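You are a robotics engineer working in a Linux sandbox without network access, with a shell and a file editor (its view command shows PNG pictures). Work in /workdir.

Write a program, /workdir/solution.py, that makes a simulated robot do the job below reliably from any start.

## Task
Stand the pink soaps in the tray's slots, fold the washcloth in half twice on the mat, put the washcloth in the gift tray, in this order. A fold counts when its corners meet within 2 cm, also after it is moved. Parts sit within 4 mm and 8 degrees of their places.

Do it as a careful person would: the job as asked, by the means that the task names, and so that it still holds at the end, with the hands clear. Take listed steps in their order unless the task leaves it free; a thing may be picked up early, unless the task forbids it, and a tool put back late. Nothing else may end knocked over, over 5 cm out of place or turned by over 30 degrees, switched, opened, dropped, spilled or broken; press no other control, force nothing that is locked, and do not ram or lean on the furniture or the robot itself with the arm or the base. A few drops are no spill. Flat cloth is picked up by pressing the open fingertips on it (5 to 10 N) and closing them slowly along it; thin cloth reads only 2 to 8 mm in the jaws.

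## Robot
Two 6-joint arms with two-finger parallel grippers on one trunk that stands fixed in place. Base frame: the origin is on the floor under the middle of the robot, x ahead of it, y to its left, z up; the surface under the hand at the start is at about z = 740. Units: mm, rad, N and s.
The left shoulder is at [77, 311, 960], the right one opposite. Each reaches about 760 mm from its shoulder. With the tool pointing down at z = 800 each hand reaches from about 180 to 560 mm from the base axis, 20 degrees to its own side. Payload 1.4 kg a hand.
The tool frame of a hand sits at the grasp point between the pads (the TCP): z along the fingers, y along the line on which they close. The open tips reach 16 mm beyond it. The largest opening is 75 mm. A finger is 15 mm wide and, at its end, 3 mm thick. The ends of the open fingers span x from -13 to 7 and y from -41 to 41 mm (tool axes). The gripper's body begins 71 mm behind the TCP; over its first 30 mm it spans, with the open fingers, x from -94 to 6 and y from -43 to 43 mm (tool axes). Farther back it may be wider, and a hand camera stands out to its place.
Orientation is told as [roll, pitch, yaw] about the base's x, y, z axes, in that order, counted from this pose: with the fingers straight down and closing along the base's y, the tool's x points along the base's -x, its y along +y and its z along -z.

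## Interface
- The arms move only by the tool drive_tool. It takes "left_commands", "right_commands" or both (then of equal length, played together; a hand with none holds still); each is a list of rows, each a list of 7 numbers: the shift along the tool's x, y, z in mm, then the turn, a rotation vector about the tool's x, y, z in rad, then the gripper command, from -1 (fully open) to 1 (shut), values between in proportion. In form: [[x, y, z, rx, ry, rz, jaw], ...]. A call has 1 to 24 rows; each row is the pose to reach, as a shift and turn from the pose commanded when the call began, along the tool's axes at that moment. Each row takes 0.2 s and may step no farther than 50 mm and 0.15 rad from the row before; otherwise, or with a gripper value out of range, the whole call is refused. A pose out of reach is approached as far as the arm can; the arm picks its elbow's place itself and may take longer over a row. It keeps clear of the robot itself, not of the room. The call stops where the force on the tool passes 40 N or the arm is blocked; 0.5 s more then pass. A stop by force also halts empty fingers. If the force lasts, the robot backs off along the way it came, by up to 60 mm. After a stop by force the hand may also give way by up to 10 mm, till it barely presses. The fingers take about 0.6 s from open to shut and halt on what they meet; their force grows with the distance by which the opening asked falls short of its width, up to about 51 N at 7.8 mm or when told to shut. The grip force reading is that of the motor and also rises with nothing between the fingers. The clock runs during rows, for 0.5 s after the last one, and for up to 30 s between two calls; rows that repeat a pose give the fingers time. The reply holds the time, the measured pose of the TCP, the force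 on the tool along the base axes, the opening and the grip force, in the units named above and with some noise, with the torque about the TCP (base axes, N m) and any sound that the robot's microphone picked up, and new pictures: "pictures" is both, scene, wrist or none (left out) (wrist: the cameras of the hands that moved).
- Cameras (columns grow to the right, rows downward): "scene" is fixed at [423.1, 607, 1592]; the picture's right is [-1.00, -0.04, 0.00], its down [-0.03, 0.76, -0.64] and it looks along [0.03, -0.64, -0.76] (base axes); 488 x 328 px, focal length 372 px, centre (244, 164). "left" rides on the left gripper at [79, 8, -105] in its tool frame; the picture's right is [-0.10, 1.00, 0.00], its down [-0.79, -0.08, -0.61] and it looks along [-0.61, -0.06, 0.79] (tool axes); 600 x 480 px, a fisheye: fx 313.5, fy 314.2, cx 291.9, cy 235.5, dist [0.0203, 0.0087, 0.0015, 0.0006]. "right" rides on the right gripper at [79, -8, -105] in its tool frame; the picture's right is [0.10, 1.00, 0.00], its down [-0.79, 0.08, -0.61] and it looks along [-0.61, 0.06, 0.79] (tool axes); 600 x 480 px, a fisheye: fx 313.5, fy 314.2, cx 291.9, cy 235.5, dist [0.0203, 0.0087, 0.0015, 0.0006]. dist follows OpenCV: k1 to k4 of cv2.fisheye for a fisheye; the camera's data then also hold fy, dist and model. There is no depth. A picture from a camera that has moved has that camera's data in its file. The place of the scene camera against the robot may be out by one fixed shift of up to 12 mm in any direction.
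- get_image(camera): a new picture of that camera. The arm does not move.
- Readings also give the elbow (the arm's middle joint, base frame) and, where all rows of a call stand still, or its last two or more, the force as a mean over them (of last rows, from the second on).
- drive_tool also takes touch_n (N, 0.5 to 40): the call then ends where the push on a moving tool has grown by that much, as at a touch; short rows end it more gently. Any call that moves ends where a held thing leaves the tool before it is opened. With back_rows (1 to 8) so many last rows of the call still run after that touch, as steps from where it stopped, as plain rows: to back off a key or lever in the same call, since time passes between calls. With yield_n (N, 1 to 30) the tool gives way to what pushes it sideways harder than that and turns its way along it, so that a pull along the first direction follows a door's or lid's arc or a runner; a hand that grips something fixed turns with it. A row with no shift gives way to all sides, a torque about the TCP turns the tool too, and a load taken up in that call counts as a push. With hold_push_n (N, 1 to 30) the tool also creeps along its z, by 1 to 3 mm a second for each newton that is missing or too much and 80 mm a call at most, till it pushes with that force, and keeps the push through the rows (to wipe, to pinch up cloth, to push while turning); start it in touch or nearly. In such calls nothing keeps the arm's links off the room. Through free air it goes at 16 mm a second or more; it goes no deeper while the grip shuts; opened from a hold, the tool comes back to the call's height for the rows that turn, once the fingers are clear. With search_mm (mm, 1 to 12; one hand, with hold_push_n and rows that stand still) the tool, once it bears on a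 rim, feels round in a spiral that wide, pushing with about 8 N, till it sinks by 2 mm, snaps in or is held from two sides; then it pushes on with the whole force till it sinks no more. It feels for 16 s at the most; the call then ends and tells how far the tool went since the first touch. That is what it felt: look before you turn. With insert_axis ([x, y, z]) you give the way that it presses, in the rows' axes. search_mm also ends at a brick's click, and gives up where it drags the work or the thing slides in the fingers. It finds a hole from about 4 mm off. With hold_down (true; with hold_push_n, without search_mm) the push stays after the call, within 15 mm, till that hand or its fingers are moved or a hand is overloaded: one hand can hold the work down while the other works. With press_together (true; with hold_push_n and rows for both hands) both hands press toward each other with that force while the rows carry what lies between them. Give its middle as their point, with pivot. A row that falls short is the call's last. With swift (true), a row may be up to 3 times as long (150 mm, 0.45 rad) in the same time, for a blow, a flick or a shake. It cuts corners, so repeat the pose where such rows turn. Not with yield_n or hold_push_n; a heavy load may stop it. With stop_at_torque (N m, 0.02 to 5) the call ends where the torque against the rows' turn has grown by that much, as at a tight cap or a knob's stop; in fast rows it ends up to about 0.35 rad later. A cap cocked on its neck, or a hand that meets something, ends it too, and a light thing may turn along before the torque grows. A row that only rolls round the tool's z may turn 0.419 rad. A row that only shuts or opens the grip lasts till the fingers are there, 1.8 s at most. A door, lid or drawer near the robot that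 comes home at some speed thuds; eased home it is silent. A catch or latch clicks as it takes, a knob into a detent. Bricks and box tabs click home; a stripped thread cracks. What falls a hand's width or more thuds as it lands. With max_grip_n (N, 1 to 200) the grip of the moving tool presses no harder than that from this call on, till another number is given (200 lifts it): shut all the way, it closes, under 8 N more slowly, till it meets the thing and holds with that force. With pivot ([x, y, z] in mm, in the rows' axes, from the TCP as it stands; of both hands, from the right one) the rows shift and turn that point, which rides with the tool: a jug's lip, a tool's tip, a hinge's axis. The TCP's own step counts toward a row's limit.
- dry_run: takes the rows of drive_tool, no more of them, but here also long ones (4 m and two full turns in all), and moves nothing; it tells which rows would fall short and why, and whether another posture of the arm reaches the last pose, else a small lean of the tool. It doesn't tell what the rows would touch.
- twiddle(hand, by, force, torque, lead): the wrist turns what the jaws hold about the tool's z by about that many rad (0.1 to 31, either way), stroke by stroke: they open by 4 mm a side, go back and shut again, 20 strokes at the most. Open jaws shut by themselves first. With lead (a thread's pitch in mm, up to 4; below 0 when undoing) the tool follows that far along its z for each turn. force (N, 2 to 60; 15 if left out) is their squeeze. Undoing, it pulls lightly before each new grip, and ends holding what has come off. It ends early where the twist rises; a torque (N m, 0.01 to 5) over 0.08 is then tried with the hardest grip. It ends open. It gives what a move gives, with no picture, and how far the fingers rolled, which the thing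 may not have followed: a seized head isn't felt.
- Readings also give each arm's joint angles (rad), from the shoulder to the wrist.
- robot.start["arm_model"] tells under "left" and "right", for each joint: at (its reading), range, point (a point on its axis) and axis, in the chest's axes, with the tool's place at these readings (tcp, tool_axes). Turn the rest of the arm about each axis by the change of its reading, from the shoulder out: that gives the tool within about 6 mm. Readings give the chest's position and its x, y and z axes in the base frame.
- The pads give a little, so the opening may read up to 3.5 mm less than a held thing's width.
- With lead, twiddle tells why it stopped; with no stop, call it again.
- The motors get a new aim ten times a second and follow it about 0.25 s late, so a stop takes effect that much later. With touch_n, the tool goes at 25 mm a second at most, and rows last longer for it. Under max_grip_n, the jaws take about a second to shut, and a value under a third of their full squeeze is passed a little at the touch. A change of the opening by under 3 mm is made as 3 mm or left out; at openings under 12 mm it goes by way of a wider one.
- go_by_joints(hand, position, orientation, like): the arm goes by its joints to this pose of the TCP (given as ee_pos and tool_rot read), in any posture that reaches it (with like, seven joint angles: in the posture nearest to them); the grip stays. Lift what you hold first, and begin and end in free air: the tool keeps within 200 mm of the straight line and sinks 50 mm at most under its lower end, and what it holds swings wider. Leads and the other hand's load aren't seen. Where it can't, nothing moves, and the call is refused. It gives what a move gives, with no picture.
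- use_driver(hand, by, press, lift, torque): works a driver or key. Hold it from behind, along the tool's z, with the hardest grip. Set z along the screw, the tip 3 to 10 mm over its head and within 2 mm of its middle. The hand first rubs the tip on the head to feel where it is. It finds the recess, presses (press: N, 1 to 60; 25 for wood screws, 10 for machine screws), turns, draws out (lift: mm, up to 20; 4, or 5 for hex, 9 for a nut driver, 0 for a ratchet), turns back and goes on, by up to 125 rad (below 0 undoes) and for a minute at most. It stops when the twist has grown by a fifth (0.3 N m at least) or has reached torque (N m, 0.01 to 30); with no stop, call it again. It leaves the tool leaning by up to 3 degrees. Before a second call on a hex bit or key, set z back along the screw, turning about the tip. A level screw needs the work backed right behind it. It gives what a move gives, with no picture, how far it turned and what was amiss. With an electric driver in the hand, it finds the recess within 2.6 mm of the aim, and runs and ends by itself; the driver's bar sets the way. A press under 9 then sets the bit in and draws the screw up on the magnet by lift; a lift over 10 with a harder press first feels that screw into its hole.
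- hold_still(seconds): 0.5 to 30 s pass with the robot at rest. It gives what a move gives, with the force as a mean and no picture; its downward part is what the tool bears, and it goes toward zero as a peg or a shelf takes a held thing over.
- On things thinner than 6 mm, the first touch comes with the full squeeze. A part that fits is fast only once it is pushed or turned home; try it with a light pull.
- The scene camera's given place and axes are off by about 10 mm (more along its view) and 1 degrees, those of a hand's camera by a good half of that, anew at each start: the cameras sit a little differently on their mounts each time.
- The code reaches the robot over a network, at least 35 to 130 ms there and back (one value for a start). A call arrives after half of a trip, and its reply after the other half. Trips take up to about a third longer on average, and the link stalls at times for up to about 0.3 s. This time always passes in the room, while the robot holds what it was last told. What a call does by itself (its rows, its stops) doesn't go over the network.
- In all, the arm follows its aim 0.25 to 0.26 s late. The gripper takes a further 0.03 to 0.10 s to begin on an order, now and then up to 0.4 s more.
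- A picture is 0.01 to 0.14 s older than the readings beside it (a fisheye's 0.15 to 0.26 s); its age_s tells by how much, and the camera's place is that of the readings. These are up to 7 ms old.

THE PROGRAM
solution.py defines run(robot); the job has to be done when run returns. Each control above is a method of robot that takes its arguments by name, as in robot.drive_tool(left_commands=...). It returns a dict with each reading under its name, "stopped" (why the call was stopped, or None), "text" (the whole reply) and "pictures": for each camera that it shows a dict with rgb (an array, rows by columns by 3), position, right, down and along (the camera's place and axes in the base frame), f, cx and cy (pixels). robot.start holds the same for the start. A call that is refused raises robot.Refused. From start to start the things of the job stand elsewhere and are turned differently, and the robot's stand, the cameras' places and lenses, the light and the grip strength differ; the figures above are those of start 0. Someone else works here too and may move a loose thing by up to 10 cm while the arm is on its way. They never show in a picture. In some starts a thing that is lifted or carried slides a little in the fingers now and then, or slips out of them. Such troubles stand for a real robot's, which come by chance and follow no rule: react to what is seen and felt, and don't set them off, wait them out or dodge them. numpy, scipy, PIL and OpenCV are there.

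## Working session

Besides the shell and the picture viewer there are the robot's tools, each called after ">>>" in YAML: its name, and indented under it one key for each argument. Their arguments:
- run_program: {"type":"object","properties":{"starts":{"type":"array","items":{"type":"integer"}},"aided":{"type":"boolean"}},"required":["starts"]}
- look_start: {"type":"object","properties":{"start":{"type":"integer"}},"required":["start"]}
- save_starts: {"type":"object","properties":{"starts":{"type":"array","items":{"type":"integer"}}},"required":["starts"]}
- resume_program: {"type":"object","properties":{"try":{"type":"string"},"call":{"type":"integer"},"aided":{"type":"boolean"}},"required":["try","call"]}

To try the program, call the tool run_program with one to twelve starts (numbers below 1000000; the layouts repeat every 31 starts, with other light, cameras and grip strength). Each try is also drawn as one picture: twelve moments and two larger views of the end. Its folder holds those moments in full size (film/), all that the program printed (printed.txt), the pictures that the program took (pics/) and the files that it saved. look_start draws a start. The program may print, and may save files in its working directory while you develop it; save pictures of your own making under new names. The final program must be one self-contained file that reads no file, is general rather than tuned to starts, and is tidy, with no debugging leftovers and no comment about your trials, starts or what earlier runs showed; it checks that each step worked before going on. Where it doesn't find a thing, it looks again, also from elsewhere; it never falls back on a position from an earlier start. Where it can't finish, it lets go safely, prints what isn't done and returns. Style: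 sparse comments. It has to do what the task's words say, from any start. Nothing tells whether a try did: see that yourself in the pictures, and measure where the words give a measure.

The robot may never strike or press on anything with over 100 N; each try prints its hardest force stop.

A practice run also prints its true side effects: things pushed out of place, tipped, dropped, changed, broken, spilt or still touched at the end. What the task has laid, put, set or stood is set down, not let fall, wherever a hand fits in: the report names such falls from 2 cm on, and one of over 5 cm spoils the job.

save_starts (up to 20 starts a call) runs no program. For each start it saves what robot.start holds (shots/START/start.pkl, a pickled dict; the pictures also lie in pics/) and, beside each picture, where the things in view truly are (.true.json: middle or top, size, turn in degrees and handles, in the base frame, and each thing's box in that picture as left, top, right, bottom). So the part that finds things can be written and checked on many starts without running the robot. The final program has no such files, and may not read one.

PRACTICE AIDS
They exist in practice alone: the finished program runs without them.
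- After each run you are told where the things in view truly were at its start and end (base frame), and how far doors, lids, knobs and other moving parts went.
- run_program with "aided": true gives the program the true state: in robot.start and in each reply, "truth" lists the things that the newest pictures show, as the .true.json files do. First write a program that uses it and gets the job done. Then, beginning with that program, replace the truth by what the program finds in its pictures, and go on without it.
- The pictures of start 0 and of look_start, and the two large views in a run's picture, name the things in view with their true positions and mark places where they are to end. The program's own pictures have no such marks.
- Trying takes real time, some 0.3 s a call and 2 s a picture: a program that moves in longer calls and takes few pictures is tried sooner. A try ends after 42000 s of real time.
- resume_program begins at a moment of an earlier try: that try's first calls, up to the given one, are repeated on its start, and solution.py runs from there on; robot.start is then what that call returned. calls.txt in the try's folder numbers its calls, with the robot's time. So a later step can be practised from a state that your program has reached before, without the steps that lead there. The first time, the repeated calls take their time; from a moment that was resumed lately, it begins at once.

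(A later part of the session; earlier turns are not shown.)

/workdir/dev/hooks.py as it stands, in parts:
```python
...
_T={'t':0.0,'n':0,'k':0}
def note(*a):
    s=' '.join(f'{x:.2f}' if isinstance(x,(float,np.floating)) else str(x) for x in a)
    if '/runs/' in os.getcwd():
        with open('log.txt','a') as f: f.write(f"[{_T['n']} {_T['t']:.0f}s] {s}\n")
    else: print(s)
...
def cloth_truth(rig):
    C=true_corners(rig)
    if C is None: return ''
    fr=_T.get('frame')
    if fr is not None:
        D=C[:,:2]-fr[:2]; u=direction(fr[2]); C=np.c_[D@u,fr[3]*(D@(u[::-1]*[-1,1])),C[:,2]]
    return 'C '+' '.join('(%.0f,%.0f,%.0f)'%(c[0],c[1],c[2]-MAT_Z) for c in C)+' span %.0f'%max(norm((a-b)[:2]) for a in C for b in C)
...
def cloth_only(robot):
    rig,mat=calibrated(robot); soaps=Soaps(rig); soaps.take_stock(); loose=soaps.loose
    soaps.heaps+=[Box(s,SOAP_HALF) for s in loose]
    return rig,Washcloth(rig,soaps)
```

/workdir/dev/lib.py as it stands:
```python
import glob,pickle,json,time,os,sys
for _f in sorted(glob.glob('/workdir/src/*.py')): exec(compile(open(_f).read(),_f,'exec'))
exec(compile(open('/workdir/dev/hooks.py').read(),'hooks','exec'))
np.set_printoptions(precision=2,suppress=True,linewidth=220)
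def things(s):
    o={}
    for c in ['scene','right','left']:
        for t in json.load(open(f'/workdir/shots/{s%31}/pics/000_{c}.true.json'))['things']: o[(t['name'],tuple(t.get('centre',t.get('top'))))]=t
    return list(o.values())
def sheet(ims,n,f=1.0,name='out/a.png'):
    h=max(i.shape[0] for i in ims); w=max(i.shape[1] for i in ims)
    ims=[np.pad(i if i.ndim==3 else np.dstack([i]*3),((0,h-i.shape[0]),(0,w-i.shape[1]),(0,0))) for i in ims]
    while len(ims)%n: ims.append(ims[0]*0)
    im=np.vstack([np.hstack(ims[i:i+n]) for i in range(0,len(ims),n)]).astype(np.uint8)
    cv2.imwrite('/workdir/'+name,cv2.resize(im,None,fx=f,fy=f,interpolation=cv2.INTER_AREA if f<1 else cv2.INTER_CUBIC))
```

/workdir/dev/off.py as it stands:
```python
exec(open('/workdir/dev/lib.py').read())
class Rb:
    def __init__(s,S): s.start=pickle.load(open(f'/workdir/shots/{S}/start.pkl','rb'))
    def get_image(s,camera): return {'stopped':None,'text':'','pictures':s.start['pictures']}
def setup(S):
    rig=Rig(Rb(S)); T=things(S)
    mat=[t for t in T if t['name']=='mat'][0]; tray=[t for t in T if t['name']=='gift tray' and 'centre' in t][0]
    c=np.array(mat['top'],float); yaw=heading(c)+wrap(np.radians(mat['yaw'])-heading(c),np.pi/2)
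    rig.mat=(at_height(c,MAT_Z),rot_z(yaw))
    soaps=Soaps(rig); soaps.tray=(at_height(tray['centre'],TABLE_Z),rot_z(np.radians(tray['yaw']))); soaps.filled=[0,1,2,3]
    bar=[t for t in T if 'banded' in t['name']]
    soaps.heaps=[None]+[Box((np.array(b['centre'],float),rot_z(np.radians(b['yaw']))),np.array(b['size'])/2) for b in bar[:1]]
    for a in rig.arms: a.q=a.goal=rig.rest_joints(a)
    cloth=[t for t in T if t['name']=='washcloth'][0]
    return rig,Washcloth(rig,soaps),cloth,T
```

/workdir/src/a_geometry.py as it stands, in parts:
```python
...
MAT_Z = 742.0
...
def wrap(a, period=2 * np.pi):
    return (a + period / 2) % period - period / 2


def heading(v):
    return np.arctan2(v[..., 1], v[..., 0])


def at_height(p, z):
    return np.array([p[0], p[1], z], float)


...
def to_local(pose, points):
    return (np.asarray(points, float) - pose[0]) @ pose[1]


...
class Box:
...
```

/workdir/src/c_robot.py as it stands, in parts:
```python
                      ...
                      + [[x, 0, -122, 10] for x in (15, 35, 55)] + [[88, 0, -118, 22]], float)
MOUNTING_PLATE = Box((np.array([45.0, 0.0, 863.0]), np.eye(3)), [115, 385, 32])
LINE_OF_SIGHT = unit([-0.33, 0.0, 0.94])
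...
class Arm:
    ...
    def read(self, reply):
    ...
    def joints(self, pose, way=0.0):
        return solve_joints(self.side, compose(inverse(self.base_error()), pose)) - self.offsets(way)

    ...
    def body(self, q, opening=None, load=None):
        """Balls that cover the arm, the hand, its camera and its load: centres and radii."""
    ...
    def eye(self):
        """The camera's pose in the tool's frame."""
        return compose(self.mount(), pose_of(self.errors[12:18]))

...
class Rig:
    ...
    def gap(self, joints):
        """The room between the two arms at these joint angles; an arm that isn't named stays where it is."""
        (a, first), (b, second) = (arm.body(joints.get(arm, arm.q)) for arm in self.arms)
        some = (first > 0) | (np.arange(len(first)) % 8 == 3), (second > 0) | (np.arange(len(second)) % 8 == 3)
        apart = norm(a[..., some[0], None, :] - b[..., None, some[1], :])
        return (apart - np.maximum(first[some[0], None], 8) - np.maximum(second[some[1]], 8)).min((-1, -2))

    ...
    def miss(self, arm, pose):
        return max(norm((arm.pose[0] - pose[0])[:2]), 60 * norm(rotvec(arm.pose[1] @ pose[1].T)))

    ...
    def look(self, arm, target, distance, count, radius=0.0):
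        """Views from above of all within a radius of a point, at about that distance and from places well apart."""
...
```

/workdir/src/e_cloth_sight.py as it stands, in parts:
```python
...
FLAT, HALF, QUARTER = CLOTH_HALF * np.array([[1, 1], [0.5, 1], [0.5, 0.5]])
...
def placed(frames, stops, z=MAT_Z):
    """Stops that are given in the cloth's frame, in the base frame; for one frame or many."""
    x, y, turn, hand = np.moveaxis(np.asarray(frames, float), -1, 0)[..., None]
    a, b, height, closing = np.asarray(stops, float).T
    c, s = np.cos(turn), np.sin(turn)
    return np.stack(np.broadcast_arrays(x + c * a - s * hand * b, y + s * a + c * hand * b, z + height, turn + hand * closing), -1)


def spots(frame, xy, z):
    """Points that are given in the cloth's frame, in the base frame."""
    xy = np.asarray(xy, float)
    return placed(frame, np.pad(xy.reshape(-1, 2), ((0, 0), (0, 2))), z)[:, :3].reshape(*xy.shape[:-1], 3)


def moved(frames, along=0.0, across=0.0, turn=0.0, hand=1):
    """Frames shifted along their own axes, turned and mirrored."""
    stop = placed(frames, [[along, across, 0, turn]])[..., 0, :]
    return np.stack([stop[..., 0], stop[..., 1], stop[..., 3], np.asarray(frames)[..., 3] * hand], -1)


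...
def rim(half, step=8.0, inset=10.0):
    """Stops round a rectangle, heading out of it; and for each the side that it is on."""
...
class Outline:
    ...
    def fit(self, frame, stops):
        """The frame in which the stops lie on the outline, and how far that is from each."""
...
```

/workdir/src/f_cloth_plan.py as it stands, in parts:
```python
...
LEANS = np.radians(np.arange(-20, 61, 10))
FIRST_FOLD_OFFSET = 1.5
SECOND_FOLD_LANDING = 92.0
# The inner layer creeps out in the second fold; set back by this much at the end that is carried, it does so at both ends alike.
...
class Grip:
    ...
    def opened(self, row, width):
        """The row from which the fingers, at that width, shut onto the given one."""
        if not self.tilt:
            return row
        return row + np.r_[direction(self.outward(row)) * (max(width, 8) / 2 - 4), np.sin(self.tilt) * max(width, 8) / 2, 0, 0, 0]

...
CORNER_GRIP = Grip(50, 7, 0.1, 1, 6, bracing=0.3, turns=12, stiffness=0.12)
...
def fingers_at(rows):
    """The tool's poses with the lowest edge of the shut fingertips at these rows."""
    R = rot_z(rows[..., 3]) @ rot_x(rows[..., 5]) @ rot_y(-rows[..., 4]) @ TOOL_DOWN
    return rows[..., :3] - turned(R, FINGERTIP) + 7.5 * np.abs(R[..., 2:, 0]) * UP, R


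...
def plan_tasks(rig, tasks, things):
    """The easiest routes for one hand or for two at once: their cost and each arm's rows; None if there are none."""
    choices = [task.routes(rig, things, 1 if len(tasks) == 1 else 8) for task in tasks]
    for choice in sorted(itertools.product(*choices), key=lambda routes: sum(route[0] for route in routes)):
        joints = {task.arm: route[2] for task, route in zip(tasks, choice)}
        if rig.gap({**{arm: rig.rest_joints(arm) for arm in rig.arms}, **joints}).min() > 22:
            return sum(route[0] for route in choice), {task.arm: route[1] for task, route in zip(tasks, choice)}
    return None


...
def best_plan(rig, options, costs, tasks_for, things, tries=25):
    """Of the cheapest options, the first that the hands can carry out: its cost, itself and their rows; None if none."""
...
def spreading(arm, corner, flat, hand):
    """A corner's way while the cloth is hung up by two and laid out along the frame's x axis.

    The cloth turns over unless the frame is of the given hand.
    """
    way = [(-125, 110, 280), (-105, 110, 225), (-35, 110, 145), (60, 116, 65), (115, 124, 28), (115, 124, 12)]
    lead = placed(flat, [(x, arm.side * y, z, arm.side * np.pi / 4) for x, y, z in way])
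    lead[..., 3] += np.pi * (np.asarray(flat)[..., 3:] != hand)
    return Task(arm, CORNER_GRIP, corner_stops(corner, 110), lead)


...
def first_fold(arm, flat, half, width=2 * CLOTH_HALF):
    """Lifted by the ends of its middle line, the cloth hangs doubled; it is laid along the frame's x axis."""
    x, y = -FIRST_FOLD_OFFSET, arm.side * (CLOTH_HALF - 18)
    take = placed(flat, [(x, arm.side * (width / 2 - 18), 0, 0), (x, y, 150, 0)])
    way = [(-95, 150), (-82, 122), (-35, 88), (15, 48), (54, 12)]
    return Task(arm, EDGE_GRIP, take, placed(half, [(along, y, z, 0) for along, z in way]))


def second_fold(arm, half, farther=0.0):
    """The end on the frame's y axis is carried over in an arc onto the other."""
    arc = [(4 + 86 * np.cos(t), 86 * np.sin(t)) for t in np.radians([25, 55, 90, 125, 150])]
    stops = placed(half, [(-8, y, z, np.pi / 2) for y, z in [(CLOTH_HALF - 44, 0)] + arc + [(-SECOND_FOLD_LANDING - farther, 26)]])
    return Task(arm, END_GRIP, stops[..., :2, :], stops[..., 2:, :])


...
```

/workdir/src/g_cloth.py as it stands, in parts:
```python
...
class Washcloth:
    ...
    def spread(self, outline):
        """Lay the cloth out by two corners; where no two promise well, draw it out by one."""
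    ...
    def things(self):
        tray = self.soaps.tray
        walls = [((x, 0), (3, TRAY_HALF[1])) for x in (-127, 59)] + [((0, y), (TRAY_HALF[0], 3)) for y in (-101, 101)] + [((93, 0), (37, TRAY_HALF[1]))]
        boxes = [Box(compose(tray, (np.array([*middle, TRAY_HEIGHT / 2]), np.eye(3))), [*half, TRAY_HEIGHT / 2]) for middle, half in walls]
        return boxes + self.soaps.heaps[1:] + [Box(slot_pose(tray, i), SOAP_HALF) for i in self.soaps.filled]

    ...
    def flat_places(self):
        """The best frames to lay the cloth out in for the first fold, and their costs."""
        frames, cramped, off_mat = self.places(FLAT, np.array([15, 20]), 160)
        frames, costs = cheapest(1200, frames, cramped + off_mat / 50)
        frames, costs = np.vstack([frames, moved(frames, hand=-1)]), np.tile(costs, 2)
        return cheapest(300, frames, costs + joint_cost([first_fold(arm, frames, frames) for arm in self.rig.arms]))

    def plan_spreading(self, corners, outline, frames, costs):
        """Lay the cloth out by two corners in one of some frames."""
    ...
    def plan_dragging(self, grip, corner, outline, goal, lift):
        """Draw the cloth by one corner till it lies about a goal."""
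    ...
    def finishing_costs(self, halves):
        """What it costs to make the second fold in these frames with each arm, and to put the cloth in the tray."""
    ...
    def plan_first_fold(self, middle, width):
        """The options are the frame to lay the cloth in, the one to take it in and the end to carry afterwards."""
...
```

```bash
cd /workdir; python3 dev/build.py dev >/dev/null; sed -n '672,675p' runs/051_start1/log.txt | cut -c1-250; cat > dev/t47.py <<'E'
exec(open('/workdir/dev/off.py').read())
rig,w,cloth,T=setup(1)
def show(arm,x,y,yaw,lean,roll_sign):
    for sg in (1,-1):
        row=np.array([x,y,742,np.radians(yaw),np.radians(lean),0.1*sg])
        for wd in (50,0):
            q=arm.joints(fingers_at(CORNER_GRIP.opened(row,wd))); c,r=arm.body(q,wd)
            g=MOUNTING_PLATE.gap(c)-r; i=g.argmin(); j=(c[:,0]-r).argmin()
            print(yaw,lean,sg,wd,'gap %.0f'%g[i],i,c[i].round(),r[i],'| nearest x',[(k,c[k].round().tolist()) for k in np.argsort((c[:,0]-r)+1e3*(np.arange(len(r))<4))[:2]])
show(rig.right,247.3,24.7,132,30,1); show(rig.right,267.3,-2.2,132,20,1); show(rig.right,240.7,21.9,62,10,1); show(rig.right,247,25.8,37,10,1)
E
python3 dev/t47.py
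```

```text
[1509 2856s]   flat? [488.94  91.66   0.51   1.  ] [ 2.03 30.   30.  ] [436.51 -95.96]
[1509 2856s]   flat? 30.00 -16.42 0.62
[1509 2856s]   plan [380.38  56.49   0.26   1.     1.  ] cost 1.13 1.61 [('left', [[-96.0, 20.0], [-30.0, 30.0]]), ('right', [[140.0, -10.0], [30.0, 30.0]])]
[1509 2856s] SPREAD [array([310.95,  75.95]), array([445.2 , -61.97])]
132 30 1 50 gap 53 14 [229.  38. 877.] 16.0 | nearest x [(np.int64(4), [228.0, -93.0, 1103.0]), (np.int64(5), [249.0, -66.0, 1077.0])]
132 30 1 0 gap 38 14 [214.  24. 875.] 16.0 | nearest x [(np.int64(4), [217.0, -102.0, 1109.0]), (np.int64(14), [214.0, 24.0, 875.0])]
132 30 -1 50 gap 4 14 [180.  -7. 870.] 16.0 | nearest x [(np.int64(4), [180.0, -140.0, 1128.0]), (np.int64(5), [196.0, -118.0, 1096.0])]
132 30 -1 0 gap 19 14 [195.   7. 868.] 16.0 | nearest x [(np.int64(4), [192.0, -128.0, 1122.0]), (np.int64(5), [209.0, -106.0, 1091.0])]
132 20 1 50 gap 59 14 [235.  27. 870.] 16.0 | nearest x [(np.int64(4), [227.0, -94.0, 1106.0]), (np.int64(5), [249.0, -68.0, 1081.0])]
132 20 1 0 gap 43 14 [219.  13. 868.] 16.0 | nearest x [(np.int64(4), [216.0, -104.0, 1112.0]), (np.int64(5), [236.0, -79.0, 1085.0])]
132 20 -1 50 gap 10 14 [186. -17. 863.] 16.0 | nearest x [(np.int64(4), [178.0, -143.0, 1132.0]), (np.int64(5), [195.0, -121.0, 1100.0])]
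132 20 -1 0 gap 25 14 [201.  -3. 861.] 16.0 | nearest x [(np.int64(4), [190.0, -131.0, 1126.0]), (np.int64(5), [207.0, -108.0, 1095.0])]
62 10 1 50 gap 36 26 [218. -90. 862.] 22.0 | nearest x [(np.int64(4), [201.0, -100.0, 1115.0]), (np.int64(5), [219.0, -74.0, 1087.0])]
62 10 1 0 gap 17 26 [199. -81. 860.] 22.0 | nearest x [(np.int64(4), [189.0, -94.0, 1114.0]), (np.int64(5), [206.0, -67.0, 1086.0])]
62 10 -1 50 gap -22 26 [160. -60. 862.] 22.0 | nearest x [(np.int64(4), [156.0, -77.0, 1115.0]), (np.int64(5), [169.0, -48.0, 1088.0])]
62 10 -1 0 gap -3 26 [179. -70. 860.] 22.0 | nearest x [(np.int64(4), [168.0, -83.0, 1114.0]), (np.int64(5), [182.0, -55.0, 1087.0])]
37 10 1 50 gap -3 26 [179. -66. 862.] 22.0 | nearest x [(np.int64(26), [179.0, -66.0, 862.0]), (np.int64(4), [199.0, -110.0, 1118.0])]
37 10 1 0 gap -16 26 [166. -50. 860.] 22.0 | nearest x [(np.int64(26), [166.0, -50.0, 860.0]), (np.int64(4), [191.0, -99.0, 1115.0])]
37 10 -1 50 gap -42 26 [140. -14. 862.] 22.0 | nearest x [(np.int64(26), [140.0, -14.0, 862.0]), (np.int64(4), [172.0, -64.0, 1107.0])]
37 10 -1 0 gap -30 26 [152. -31. 860.] 22.0 | nearest x [(np.int64(26), [152.0, -31.0, 860.0]), (np.int64(4), [180.0, -75.0, 1109.0])]
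```

```bash
cd /workdir; python3 - <<'E'
import re
def sub(f,a,b):
    s=open(f).read(); assert s.count(a)==1,(f,a,s.count(a)); open(f,'w').write(s.replace(a,b))
sub('src/c_robot.py',"MOUNTING_PLATE = Box((np.array([45.0, 0.0, 863.0]), np.eye(3)), [115, 385, 32])","MOUNTING_PLATE = Box((np.array([45.0, 0.0, 860.0]), np.eye(3)), [136, 400, 40])")
sub('src/f_cloth_plan.py',".min() > 22:",".min() > 30:")
sub('src/f_cloth_plan.py',"way = [(-125, 110, 280), (-105, 110, 225), (-35, 110, 145), (60, 116, 65), (115, 124, 28), (115, 124, 12)]",
 "way = [(-RUN_UP - 140, 116, 275), (-RUN_UP - 115, 116, 225), (-RUN_UP - 35, 116, 150), (20, 118, 75), (115, 122, 28), (115, 122, 12)]")
sub('src/f_cloth_plan.py',"FIRST_FOLD_OFFSET = 1.5\n","# Cloth is set down this far short of its place, so that being dragged there draws it smooth.\nRUN_UP = 60.0\nFIRST_FOLD_OFFSET = -2.0\n")
sub('src/f_cloth_plan.py',"way = [(-95, 150), (-82, 122), (-35, 88), (15, 48), (54, 12)]","way = [(-125, 150), (-110, 122), (-55, 85), (5, 46), (54, 12)]")
E
grep -n "FIRST_FOLD_OFFSET" src/*.py
cat > dev/t26.py <<'E'
exec(open('/workdir/dev/off.py').read())
V='-v' in sys.argv
if not V: note=lambda *a:None
for S in map(int,[a for a in sys.argv[1:] if a!='-v']):
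    rig,w,cloth,T=setup(S); t=time.time()
    C=np.array(cloth['own_corners'])[:,:2]; mid=np.array(cloth.get('centre',cloth.get('top')))[:2]
    corners=[(at_height(C[i],MAT_Z),heading(mid-C[i]),0) for i in (3,2)]; O=type('O',(),{'centre':mid})
    def loc(f): return np.r_[to_local(rig.mat,at_height(f,0))[:2],np.degrees(wrap(f[2]-heading(rig.mat[1][:,0]))),f[3]].round().astype(int).tolist()
    fr,co=w.flat_places(); out=[S,'best',loc(fr[0]),round(co[0],1)]
    p=w.plan_spreading(corners,O,fr,co)
    if not p:
        p=w.plan_dragging(CORNER_GRIP,corners[0],O,fr[0,:2],200); out+=['DRAG',p and loc(p[1])]; flat=fr[0]
    else: flat=p[1][:4]; out+=['spread',loc(flat),round(p[0],1)]
    O.centre=flat[:2]
    ps=[w.plan_spreading([(spots(flat,FLAT*c,MAT_Z),heading(flat[:2]-spots(flat,FLAT*c,MAT_Z)[:2]),0) for c in cs],O,fr,co) for cs in ([(-1,1),(-1,-1)],[(1,1),(1,-1)])]
    out+=['again',[p and (loc(p[1]),round(float(p[0]),1)) for p in ps]]
    if ps[0]: flat=ps[0][1][:4]
    p=w.plan_first_fold(flat,275); out+=['f1',p and (loc(p[1]),int(p[1][8]),round(float(p[0]),1))]
    if p:
        half=moved(p[1][:4],hand=p[1][8]); p=best_plan(rig,rig.arms,w.finishing_costs(half[None]).ravel(),lambda arm:[second_fold(arm,half)],w.things())
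        out+=['f2',p and (p[1].name[0],round(float(p[0]),1)),'off',int(np.abs(to_local(rig.mat,placed(half,rim(HALF,300,0)[0])[:,:3])[:,:2]).max()-170)]
    print(*out,'%.0fs'%(time.time()-t),flush=True)
E
python3 dev/build.py dev >/dev/null; (python3 dev/t26.py $(seq 0 2 30) > /tmp/a.txt 2>&1 &  python3 dev/t26.py $(seq 1 2 30) > /tmp/b.txt 2>&1; wait); sort -n /tmp/a.txt /tmp/b.txt
```

```text
src/f_cloth_plan.py:6:FIRST_FOLD_OFFSET = -2.0
src/f_cloth_plan.py:187:    x, y = -FIRST_FOLD_OFFSET, arm.side * (CLOTH_HALF - 18)
0 best [-20, 60, 0, 1] 0.8 spread [-40, 40, 0, 1] 5.3 again [([-20, 60, 0, 1], 1.0), ([-20, 60, 0, 1], 1.3)] f1 ([-16, 88, 0, 1], 1, 4.9) f2 ('l', 1.3) off 55 5s
1 best [0, 60, 15, 1] 1.3 DRAG [0, 60, 45, 1] again [None, ([0, 60, 15, 1], 1.7)] f1 ([-3, 10, -30, 1], 1, 0.8) f2 ('l', 0.1) off -6 15s
2 best [0, 40, 0, 1] 0.2 spread [0, 40, 0, 1] 4.3 again [([0, 40, 0, 1], 0.6), ([0, 40, 0, 1], 0.7)] f1 ([-16, 36, 45, 1], -1, 2.0) f2 ('r', 0.1) off 12 5s
3 best [-20, 100, 0, 1] 1.7 spread [0, 100, 0, 1] 6.1 again [([-20, 100, 0, 1], 2.2), ([-20, 100, 0, 1], 2.4)] f1 ([-42, 88, 0, 1], 1, 5.0) f2 ('l', 1.4) off 55 4s
4 best [20, 40, 60, 1] 2.5 DRAG [20, 40, 90, 1] again [([20, 40, 60, 1], 5.6), None] f1 None 9s
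5 best [-20, 40, 0, 1] 0.4 spread [-20, 60, 0, 1] 4.4 again [([-20, 40, 0, 1], 0.8), ([-20, 40, 0, 1], 1.0)] f1 ([-68, 10, 15, 1], 1, 1.9) f2 ('l', 0.3) off 0 5s
6 best [-20, 80, 0, 1] 1.2 spread [0, 80, 0, 1] 5.5 again [([-20, 80, 0, 1], 1.4), ([-20, 80, 0, 1], 2.0)] f1 ([-68, -3, -15, 1], 1, 0.9) f2 ('r', 0.2) off 0 6s
7 best [-20, 80, 0, 1] 1.2 spread [0, 160, 0, 1] 6.9 again [([-20, 80, 0, 1], 1.5), ([-20, 80, 0, 1], 1.9)] f1 ([-16, 36, 45, 1], -1, 4.6) f2 ('r', 0.1) off 12 9s
8 best [0, 80, 75, 1] 2.8 DRAG [0, 80, 90, 1] again [([0, 80, 75, 1], 6.2), ([0, 80, 75, 1], 6.2)] f1 ([-3, 49, 60, 1], -1, 0.8) f2 ('r', 0.0) off 7 7s
9 best [-20, 80, 0, 1] 1.2 spread [-20, 80, 0, 1] 5.0 again [([-20, 80, 0, 1], 1.7), ([-20, 80, 0, 1], 1.8)] f1 ([-29, 36, -45, 1], 1, 3.3) f2 ('l', 0.1) off 12 5s
10 best [-20, 80, 0, 1] 1.0 spread [-20, 80, 0, 1] 5.4 again [([-20, 80, 0, 1], 1.3), ([-20, 80, 0, 1], 1.3)] f1 ([-29, 88, 0, 1], 1, 4.6) f2 ('l', 1.2) off 55 5s
11 best [0, 140, 15, 1] 2.9 DRAG [0, 140, 60, 1] again [None, ([0, 140, 15, 1], 3.5)] f1 ([-16, -3, -15, 1], 1, 1.2) f2 ('l', 0.3) off -16 20s
12 best [20, 100, 0, 1] 1.6 spread [20, 100, 0, 1] 4.9 again [([20, 100, 0, 1], 2.2), ([20, 100, 0, 1], 2.3)] f1 ([-16, 23, -45, 1], 1, 1.4) f2 ('l', 0.0) off 0 6s
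13 best [-20, 60, 0, 1] 0.8 spread [-40, 40, 0, 1] 5.0 again [([-20, 60, 0, 1], 1.0), ([-20, 60, 0, 1], 1.3)] f1 ([-55, 10, 15, 1], -1, 0.7) f2 ('r', 0.2) off -9 6s
14 best [0, 100, 0, 1] 1.5 DRAG [0, 80, 45, 1] again [([60, 100, 0, 1], 2.2), ([20, 100, 0, 1], 2.0)] f1 ([-3, 23, -45, 1], 1, 0.8) f2 ('l', 0.0) off 0 11s
15 best [-40, 60, 0, 1] 1.4 DRAG [-40, 60, 105, 1] again [None, ([-40, 60, 0, 1], 1.9)] f1 ([-16, -3, -15, 1], 1, 0.9) f2 ('l', 0.5) off -16 18s
16 best [-20, 0, 0, 1] 0.0 DRAG [-20, 0, 90, 1] again [([0, 20, 0, 1], 0.4), ([20, 0, 0, 1], 0.3)] f1 ([-16, -3, -15, 1], 1, 0.3) f2 ('l', 0.0) off -16 12s
17 best [-20, 0, 0, 1] 0.0 spread [0, 0, 0, 1] 4.1 again [([0, 0, 0, 1], 0.3), ([20, 20, 0, 1], 0.4)] f1 ([-3, -3, -15, 1], 1, 0.1) f2 ('l', 0.0) off -16 6s
18 best [-20, 60, 0, 1] 0.6 DRAG [-20, 60, 105, 1] again [([60, 60, 0, 1], 1.2), ([-20, 60, 0, 1], 1.0)] f1 ([-3, 10, -30, 1], 1, 0.7) f2 ('l', 0.0) off -6 13s
19 best [-20, 80, 0, 1] 1.2 spread [-20, 120, 0, 1] 5.8 again [([-20, 80, 0, 1], 1.6), ([-20, 80, 0, 1], 1.9)] f1 ([-107, -3, 0, 1], -1, 1.8) f2 ('r', 0.5) off 5 5s
20 best [-20, 100, 0, 1] 1.8 spread [-20, 100, 0, 1] 5.8 again [([-20, 100, 0, 1], 2.6), ([-40, 80, 0, 1], 2.6)] f1 ([-55, 10, -30, 1], 1, 2.6) f2 ('l', 0.1) off 13 6s
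21 best [20, 80, 75, 1] 4.1 DRAG [20, 80, 90, 1] again [([-20, 100, 75, 1], 8.8), None] f1 ([-3, 49, 60, 1], -1, 1.3) f2 ('r', 0.0) off 7 8s
22 best [0, 80, 75, 1] 2.8 DRAG [20, 100, 90, 1] again [([40, 100, 60, 1], 5.2), ([40, 100, 60, 1], 4.8)] f1 ([-3, 49, 60, 1], -1, 1.0) f2 ('r', 0.0) off 7 8s
23 best [-20, 0, 0, 1] 0.0 spread [0, 20, 0, 1] 3.4 again [([-20, 0, 0, 1], 0.4), ([-20, 0, 0, 1], 0.4)] f1 ([-29, -3, -15, 1], 1, 0.2) f2 ('l', 0.0) off -16 6s
24 best [-20, 100, 0, 1] 1.5 spread [0, 80, 0, 1] 6.1 again [([20, 100, 0, 1], 1.9), ([-20, 100, 0, 1], 1.9)] f1 ([-42, 36, -45, 1], 1, 4.9) f2 ('l', 1.2) off 18 5s
25 best [-20, 80, 0, 1] 1.0 spread [-20, 80, 0, 1] 4.3 again [([-20, 80, 0, 1], 1.3), ([-20, 80, 0, 1], 1.3)] f1 ([-29, 36, -45, 1], 1, 2.5) f2 ('l', 0.0) off 12 6s
26 best [-20, 100, 0, 1] 1.8 spread [-20, 100, 0, 1] 6.0 again [([-20, 100, 0, 1], 2.6), ([-20, 100, 0, 1], 2.7)] f1 ([-29, 36, -45, 1], 1, 3.4) f2 ('l', 0.1) off 12 5s
27 best [0, 0, -15, 1] 0.0 spread [0, 0, -15, 1] 3.0 again [None, ([20, 20, 0, 1], 0.4)] f1 ([10, -3, -15, 1], 1, 0.0) f2 ('l', 0.0) off -16 12s
28 best [-20, 60, 0, 1] 0.6 spread [20, 60, 0, 1] 3.2 again [([-20, 60, 0, 1], 1.0), ([-20, 60, 0, 1], 1.1)] f1 ([-16, 23, -45, 1], 1, 1.6) f2 ('l', 0.0) off 0 6s
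29 best [-20, 20, 0, 1] 0.2 spread [-20, 60, 0, 1] 3.3 again [([-20, 20, 0, 1], 0.6), ([-20, 20, 0, 1], 0.9)] f1 ([-68, 10, 15, 1], 1, 1.2) f2 ('l', 0.3) off 0 7s
30 best [-20, 40, 0, 1] 0.4 spread [0, 60, 0, 1] 5.1 again [([-20, 40, 0, 1], 0.8), ([-20, 40, 0, 1], 1.2)] f1 ([-29, 36, 45, 1], -1, 3.6) f2 ('r', 0.1) off 12 7s
```

```bash
cd /workdir; sed -i 's/^FIRST_FOLD_OFFSET = -2.0/FIRST_FOLD_OFFSET = 3.0/' src/f_cloth_plan.py
cat > exp/e30.py <<'E'
def run(robot):
    try:
        rig,w=cloth_only(robot)
        for i in range(5):
            try:
                _T['frame']=w.frame
                o=w.look(None if w.frame is None else w.frame[:2],190,MAT_Z+3)
                if w.frame is not None:
                    stops,side=rim(FLAT,4,8); fr,miss=o.fit(np.r_[o.centre,w.frame[2:]],stops)
                    _T['frame']=fr; note('WHOLE',fr,[np.percentile(miss[side==k],[5,50,95]).round().tolist() for k in range(4)],cloth_truth(rig))
                if i<4: w.spread(o)
            except Surprise as s: note('SURPRISE',s)
    except Trouble as t: note('TROUBLE',t)
E
python3 dev/build.py exp/e30.py
```

```text
(no output)
```

>>> run_program:
  starts: [5,29,2,17]
  aided: true

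```text
start 5: the program ran to its end; ended at 339 s after 171 calls; force stops 0; side effects: none; picture: runs/052_start5/film.png
truly, at the start (base frame, mm): gift tray middle [495.0, -287.0, 756.0], turned -80.0 degrees; guest soap middle [343.0, 256.0, 767.0], turned -88.0 degrees; guest soap middle [411.0, 240.0, 767.0], turned -92.0 degrees; guest soap middle [487.0, 257.0, 767.0], turned -4.0 degrees; guest soap middle [579.0, 298.0, 767.0], turned -169.0 degrees; washcloth middle [422.0, 40.0, 760.0], its own corners [[472.0, 52.0, 745.0], [494.0, -48.0, 745.0], [294.0, 36.0, 742.0], [412.0, 183.0, 746.0]], 41% lying open; mat top [488.0, 10.0, 742.0], turned -90.0 degrees; gift tray top [489.0, -254.0, 746.0], turned -80.0 degrees; brown mailer right front ear middle [370.0, 483.0, 741.0], turned to -0.0 degrees (shut 90.0, open 0.0); brown mailer front wall middle [369.0, 590.0, 741.0], turned to 0.0 degrees (shut 90.0, open 0.0); brown mailer right outer wall middle [447.0, 474.0, 741.0], turned to -0.0 degrees (shut 90.0, open 0.0); brown mailer right wall top middle [447.0, 443.0, 741.0], turned to -0.0 degrees (shut 90.0, open 0.0); brown mailer right inner wall middle [447.0, 413.0, 741.0], turned to -0.0 degrees (shut 90.0, open 0.0); brown mailer middle [447.0, 590.0, 741.0], turned -90.0 degrees; banded soap bar middle [448.0, 320.0, 755.0], turned -4.0 degrees; brown mailer left front ear middle [370.0, 697.0, 741.0], turned to -0.0 degrees (shut 90.0, open 0.0)
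truly, at the end (base frame, mm): gift tray middle [495.0, -287.0, 756.0], turned -80.0 degrees; guest soap middle [343.0, 256.0, 767.0], turned -88.0 degrees; guest soap middle [411.0, 240.0, 767.0], turned -92.0 degrees; guest soap middle [487.0, 257.0, 767.0], turned -4.0 degrees; guest soap middle [579.0, 298.0, 767.0], turned -169.0 degrees; washcloth middle [464.0, 29.0, 745.0], its own corners [[327.0, 166.0, 745.0], [331.0, -110.0, 746.0], [603.0, -103.0, 747.0], [600.0, 164.0, 753.0]], 99% lying open; mat top [488.0, 10.0, 742.0], turned -90.0 degrees; gift tray top [489.0, -254.0, 746.0], turned -80.0 degrees; brown mailer right front ear middle [370.0, 483.0, 741.0], turned to -0.0 degrees (shut 90.0, open 0.0); banded soap bar middle [448.0, 320.0, 755.0], turned -4.0 degrees; brown mailer right inner wall middle [447.0, 413.0, 741.0], turned to -0.0 degrees (shut 90.0, open 0.0); brown mailer right wall top middle [447.0, 443.0, 741.0], turned to -0.0 degrees (shut 90.0, open 0.0); brown mailer right outer wall middle [447.0, 474.0, 741.0], turned to -0.0 degrees (shut 90.0, open 0.0); brown mailer front wall middle [369.0, 590.0, 741.0], turned to 0.0 degrees (shut 90.0, open 0.0); brown mailer middle [447.0, 590.0, 741.0], turned -90.0 degrees; brown mailer right back ear middle [525.0, 482.0, 741.0], turned to 0.0 degrees (shut 90.0, open 0.0)
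truly, parts that move: brown mailer right front ear turns from 90 (shut) to 0 (open) degrees: -0 at the start, -0 to -0 on the way, -0 at the end; brown mailer front wall turns from 90 (shut) to 0 (open) degrees: 0 at the start, 0 to 0 on the way, 0 at the end; brown mailer right outer wall turns from 90 (shut) to 0 (open) degrees: -0 at the start, -0 to -0 on the way, -0 at the end; brown mailer right wall top turns from 90 (shut) to 0 (open) degrees: -0 at the start, -0 to -0 on the way, -0 at the end; brown mailer right inner wall turns from 90 (shut) to 0 (open) degrees: -0 at the start, -0 to -0 on the way, -0 at the end; brown mailer left front ear turns from 90 (shut) to 0 (open) degrees: -0 at the start, -0 to -0 on the way, -0 at the end; brown mailer right back ear turns from 90 (shut) to 0 (open) degrees: 0 at the start, 0 to 0 on the way, 0 at the end; brown mailer right lid wing turns from 90 (shut) to 0 (open) degrees: 0 at the start, 0 to 0 on the way, 0 at the end

start 29: the program ran to its end; ended at 330 s after 169 calls; force stops 0; side effects: none; picture: runs/052_start29/film.png
truly, at the start (base frame, mm): gift tray middle [432.0, -308.0, 755.0], turned -83.0 degrees; guest soap middle [366.0, 247.0, 767.0], turned -25.0 degrees; guest soap middle [476.0, 246.0, 767.0], turned -93.0 degrees; guest soap middle [563.0, 222.0, 767.0], turned 89.0 degrees; guest soap middle [741.0, 106.0, 767.0], turned -39.0 degrees; washcloth middle [407.0, 7.0, 761.0], its own corners [[420.0, 1.0, 745.0], [508.0, -66.0, 745.0], [276.0, -38.0, 736.0], [383.0, 137.0, 746.0]], 40% lying open; mat top [488.0, 10.0, 742.0], turned -90.0 degrees; gift tray top [428.0, -274.0, 745.0], turned -83.0 degrees; brown mailer right front ear middle [370.0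, 483.0, 741.0], turned to -0.0 degrees (shut 90.0, open 0.0); brown mailer front wall middle [369.0, 590.0, 741.0], turned to 0.0 degrees (shut 90.0, open 0.0); brown mailer right wall top middle [447.0, 443.0, 741.0], turned to -0.0 degrees (shut 90.0, open 0.0); brown mailer right outer wall middle [447.0, 474.0, 741.0], turned to -0.0 degrees (shut 90.0, open 0.0); brown mailer right inner wall middle [447.0, 413.0, 741.0], turned to -0.0 degrees (shut 90.0, open 0.0); banded soap bar middle [448.0, 320.0, 755.0], turned -4.0 degrees; brown mailer middle [447.0, 590.0, 741.0], turned -90.0 degrees; brown mailer left front ear middle [370.0, 697.0, 741.0], turned to -0.0 degrees (shut 90.0, open 0.0)
truly, at the end (base frame, mm): gift tray middle [432.0, -308.0, 755.0], turned -83.0 degrees; guest soap middle [366.0, 247.0, 767.0], turned -25.0 degrees; guest soap middle [476.0, 246.0, 767.0], turned -93.0 degrees; guest soap middle [563.0, 222.0, 767.0], turned 89.0 degrees; guest soap middle [741.0, 106.0, 767.0], turned -39.0 degrees; washcloth middle [456.0, 16.0, 745.0], its own corners [[315.0, 151.0, 745.0], [324.0, -127.0, 746.0], [599.0, -113.0, 746.0], [588.0, 151.0, 746.0]], 100% lying open; mat top [488.0, 10.0, 742.0], turned -90.0 degrees; gift tray top [428.0, -274.0, 745.0], turned -83.0 degrees; brown mailer right front ear middle [370.0, 483.0, 741.0], turned to -0.0 degrees (shut 90.0, open 0.0); banded soap bar middle [448.0, 320.0, 755.0], turned -4.0 degrees; brown mailer right inner wall middle [447.0, 413.0, 741.0], turned to -0.0 degrees (shut 90.0, open 0.0); brown mailer right wall top middle [447.0, 443.0, 741.0], turned to -0.0 degrees (shut 90.0, open 0.0); brown mailer right outer wall middle [447.0, 474.0, 741.0], turned to -0.0 degrees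 (shut 90.0, open 0.0); brown mailer middle [447.0, 590.0, 741.0], turned -90.0 degrees; brown mailer right back ear middle [525.0, 482.0, 741.0], turned to 0.0 degrees (shut 90.0, open 0.0); brown mailer back wall middle [526.0, 590.0, 741.0], turned to -0.0 degrees (shut 90.0, open 0.0)
truly, parts that move: brown mailer right front ear turns from 90 (shut) to 0 (open) degrees: -0 at the start, -0 to -0 on the way, -0 at the end; brown mailer front wall turns from 90 (shut) to 0 (open) degrees: 0 at the start, 0 to 0 on the way, 0 at the end; brown mailer right wall top turns from 90 (shut) to 0 (open) degrees: -0 at the start, -0 to -0 on the way, -0 at the end; brown mailer right outer wall turns from 90 (shut) to 0 (open) degrees: -0 at the start, -0 to -0 on the way, -0 at the end; brown mailer right inner wall turns from 90 (shut) to 0 (open) degrees: -0 at the start, -0 to -0 on the way, -0 at the end; brown mailer left front ear turns from 90 (shut) to 0 (open) degrees: -0 at the start, -0 to -0 on the way, -0 at the end; brown mailer right back ear turns from 90 (shut) to 0 (open) degrees: 0 at the start, 0 to 0 on the way, 0 at the end; brown mailer right lid wing turns from 90 (shut) to 0 (open) degrees: 0 at the start, 0 to 0 on the way, 0 at the end

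start 2: the program ran to its end; ended at 342 s after 168 calls; force stops 0; side effects: none; picture: runs/052_start2/film.png
truly, at the start (base frame, mm): gift tray middle [484.0, -313.0, 756.0], turned -12.0 degrees; guest soap middle [293.0, 177.0, 767.0], turned -174.0 degrees; guest soap middle [415.0, 161.0, 767.0], turned -81.0 degrees; guest soap middle [294.0, 248.0, 767.0], turned -110.0 degrees; guest soap middle [509.0, 208.0, 767.0], turned 148.0 degrees; washcloth middle [391.0, -27.0, 760.0], its own corners [[404.0, -25.0, 745.0], [479.0, -109.0, 745.0], [271.0, -20.0, 745.0], [396.0, 112.0, 746.0]], 40% lying open; mat top [438.0, -40.0, 742.0], turned -90.0 degrees; gift tray top [451.0, -306.0, 746.0], turned -12.0 degrees; banded soap bar middle [398.0, 270.0, 755.0], turned -4.0 degrees; brown mailer right inner wall middle [397.0, 363.0, 741.0], turned to -0.0 degrees (shut 90.0, open 0.0); brown mailer right wall top middle [397.0, 393.0, 741.0], turned to -0.0 degrees (shut 90.0, open 0.0); brown mailer right front ear middle [320.0, 433.0, 741.0], turned to -0.0 degrees (shut 90.0, open 0.0); brown mailer right outer wall middle [397.0, 424.0, 741.0], turned to -0.0 degrees (shut 90.0, open 0.0); brown mailer right back ear middle [475.0, 433.0, 741.0], turned to 0.0 degrees (shut 90.0, open 0.0)
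truly, at the end (base frame, mm): gift tray middle [428.0, -330.0, 756.0], turned -18.0 degrees; guest soap middle [293.0, 177.0, 767.0], turned -174.0 degrees; guest soap middle [419.0, 169.0, 767.0], turned -78.0 degrees; guest soap middle [294.0, 248.0, 767.0], turned -110.0 degrees; guest soap middle [509.0, 208.0, 767.0], turned 148.0 degrees; washcloth middle [452.0, 12.0, 748.0], its own corners [[561.0, -125.0, 746.0], [604.0, 76.0, 760.0], [356.0, 169.0, 759.0], [350.0, -32.0, 745.0]], 77% lying open; mat top [438.0, -40.0, 742.0], turned -90.0 degrees; gift tray top [395.0, -319.0, 746.0], turned -18.0 degrees; brown mailer right front ear middle [320.0, 433.0, 741.0], turned to -0.0 degrees (shut 90.0, open 0.0); brown mailer right wall top middle [397.0, 393.0, 741.0], turned to -0.0 degrees (shut 90.0, open 0.0); brown mailer right outer wall middle [397.0, 424.0, 741.0], turned to -0.0 degrees (shut 90.0, open 0.0); brown mailer right inner wall middle [397.0, 363.0, 741.0], turned to -0.0 degrees (shut 90.0, open 0.0); brown mailer front wall middle [319.0, 540.0, 741.0], turned to 0.0 degrees (shut 90.0, open 0.0); banded soap bar middle [398.0, 270.0, 755.0], turned -4.0 degrees; brown mailer middle [397.0, 540.0, 741.0], turned -90.0 degrees; brown mailer right back ear middle [475.0, 433.0, 741.0], turned to 0.0 degrees (shut 90.0, open 0.0)
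truly, parts that move: brown mailer right inner wall turns from 90 (shut) to 0 (open) degrees: -0 at the start, -0 to -0 on the way, -0 at the end; brown mailer right wall top turns from 90 (shut) to 0 (open) degrees: -0 at the start, -0 to -0 on the way, -0 at the end; brown mailer right front ear turns from 90 (shut) to 0 (open) degrees: -0 at the start, -0 to -0 on the way, -0 at the end; brown mailer right outer wall turns from 90 (shut) to 0 (open) degrees: -0 at the start, -0 to -0 on the way, -0 at the end; brown mailer right back ear turns from 90 (shut) to 0 (open) degrees: 0 at the start, 0 to 0 on the way, 0 at the end; brown mailer front wall turns from 90 (shut) to 0 (open) degrees: 0 at the start, 0 to 0 on the way, 0 at the end; brown mailer right lid wing turns from 90 (shut) to 0 (open) degrees: 0 at the start, 0 to 0 on the way, 0 at the end; brown mailer back wall turns from 90 (shut) to 0 (open) degrees: -0 at the start, -0 to -0 on the way, -0 at the end

start 17: the program ran to its end; ended at 362 s after 173 calls; force stops 0; side effects: none; picture: runs/052_start17/film.png
truly, at the start (base frame, mm): gift tray middle [489.0, -300.0, 755.0], turned 16.0 degrees; guest soap middle [397.0, 245.0, 767.0], turned 3.0 degrees; guest soap middle [527.0, 287.0, 767.0], turned -12.0 degrees; guest soap middle [237.0, 286.0, 767.0], turned -87.0 degrees; guest soap middle [520.0, 195.0, 768.0], turned -91.0 degrees; washcloth middle [355.0, 7.0, 760.0], its own corners [[369.0, 3.0, 745.0], [449.0, -71.0, 745.0], [237.0, 10.0, 745.0], [329.0, 151.0, 746.0]], 43% lying open; mat top [388.0, 10.0, 742.0], turned -90.0 degrees; gift tray top [457.0, -309.0, 745.0], turned 16.0 degrees; brown mailer right front ear middle [270.0, 483.0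, 741.0], turned to -0.0 degrees (shut 90.0, open 0.0); brown mailer right outer wall middle [347.0, 474.0, 741.0], turned to -0.0 degrees (shut 90.0, open 0.0); brown mailer right wall top middle [347.0, 443.0, 741.0], turned to -0.0 degrees (shut 90.0, open 0.0); brown mailer front wall middle [269.0, 590.0, 741.0], turned to 0.0 degrees (shut 90.0, open 0.0); brown mailer right inner wall middle [347.0, 413.0, 741.0], turned to -0.0 degrees (shut 90.0, open 0.0); brown mailer middle [347.0, 590.0, 741.0], turned -90.0 degrees; banded soap bar middle [348.0, 320.0, 755.0], turned -4.0 degrees; brown mailer right back ear middle [425.0, 483.0, 741.0], turned to 0.0 degrees (shut 90.0, open 0.0)
truly, at the end (base frame, mm): gift tray middle [489.0, -300.0, 755.0], turned 16.0 degrees; guest soap middle [397.0, 245.0, 767.0], turned 3.0 degrees; guest soap middle [527.0, 287.0, 767.0], turned -12.0 degrees; guest soap middle [237.0, 286.0, 767.0], turned -87.0 degrees; guest soap middle [520.0, 195.0, 768.0], turned -91.0 degrees; washcloth middle [360.0, -9.0, 745.0], its own corners [[225.0, 129.0, 745.0], [223.0, -147.0, 749.0], [496.0, -145.0, 752.0], [497.0, 124.0, 760.0]], 100% lying open; mat top [388.0, 10.0, 742.0], turned -90.0 degrees; gift tray top [457.0, -309.0, 745.0], turned 16.0 degrees; brown mailer right front ear middle [270.0, 483.0, 741.0], turned to -0.0 degrees (shut 90.0, open 0.0); banded soap bar middle [348.0, 320.0, 755.0], turned -4.0 degrees; brown mailer right inner wall middle [347.0, 413.0, 741.0], turned to -0.0 degrees (shut 90.0, open 0.0); brown mailer right wall top middle [347.0, 443.0, 741.0], turned to -0.0 degrees (shut 90.0, open 0.0); brown mailer right outer wall middle [347.0, 474.0, 741.0], turned to -0.0 degrees (shut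 90.0, open 0.0); brown mailer front wall middle [269.0, 590.0, 741.0], turned to 0.0 degrees (shut 90.0, open 0.0); brown mailer right back ear middle [425.0, 483.0, 741.0], turned to 0.0 degrees (shut 90.0, open 0.0); brown mailer middle [347.0, 590.0, 741.0], turned -90.0 degrees
truly, parts that move: brown mailer right front ear turns from 90 (shut) to 0 (open) degrees: -0 at the start, -0 to -0 on the way, -0 at the end; brown mailer right outer wall turns from 90 (shut) to 0 (open) degrees: -0 at the start, -0 to -0 on the way, -0 at the end; brown mailer right wall top turns from 90 (shut) to 0 (open) degrees: -0 at the start, -0 to -0 on the way, -0 at the end; brown mailer front wall turns from 90 (shut) to 0 (open) degrees: 0 at the start, 0 to 0 on the way, 0 at the end; brown mailer right inner wall turns from 90 (shut) to 0 (open) degrees: -0 at the start, -0 to -0 on the way, -0 at the end; brown mailer right back ear turns from 90 (shut) to 0 (open) degrees: 0 at the start, 0 to 0 on the way, 0 at the end; brown mailer right lid wing turns from 90 (shut) to 0 (open) degrees: 0 at the start, 0 to 0 on the way, 0 at the end; brown mailer back wall turns from 90 (shut) to 0 (open) degrees: -0 at the start, -0 to -0 on the way, -0 at the end
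```

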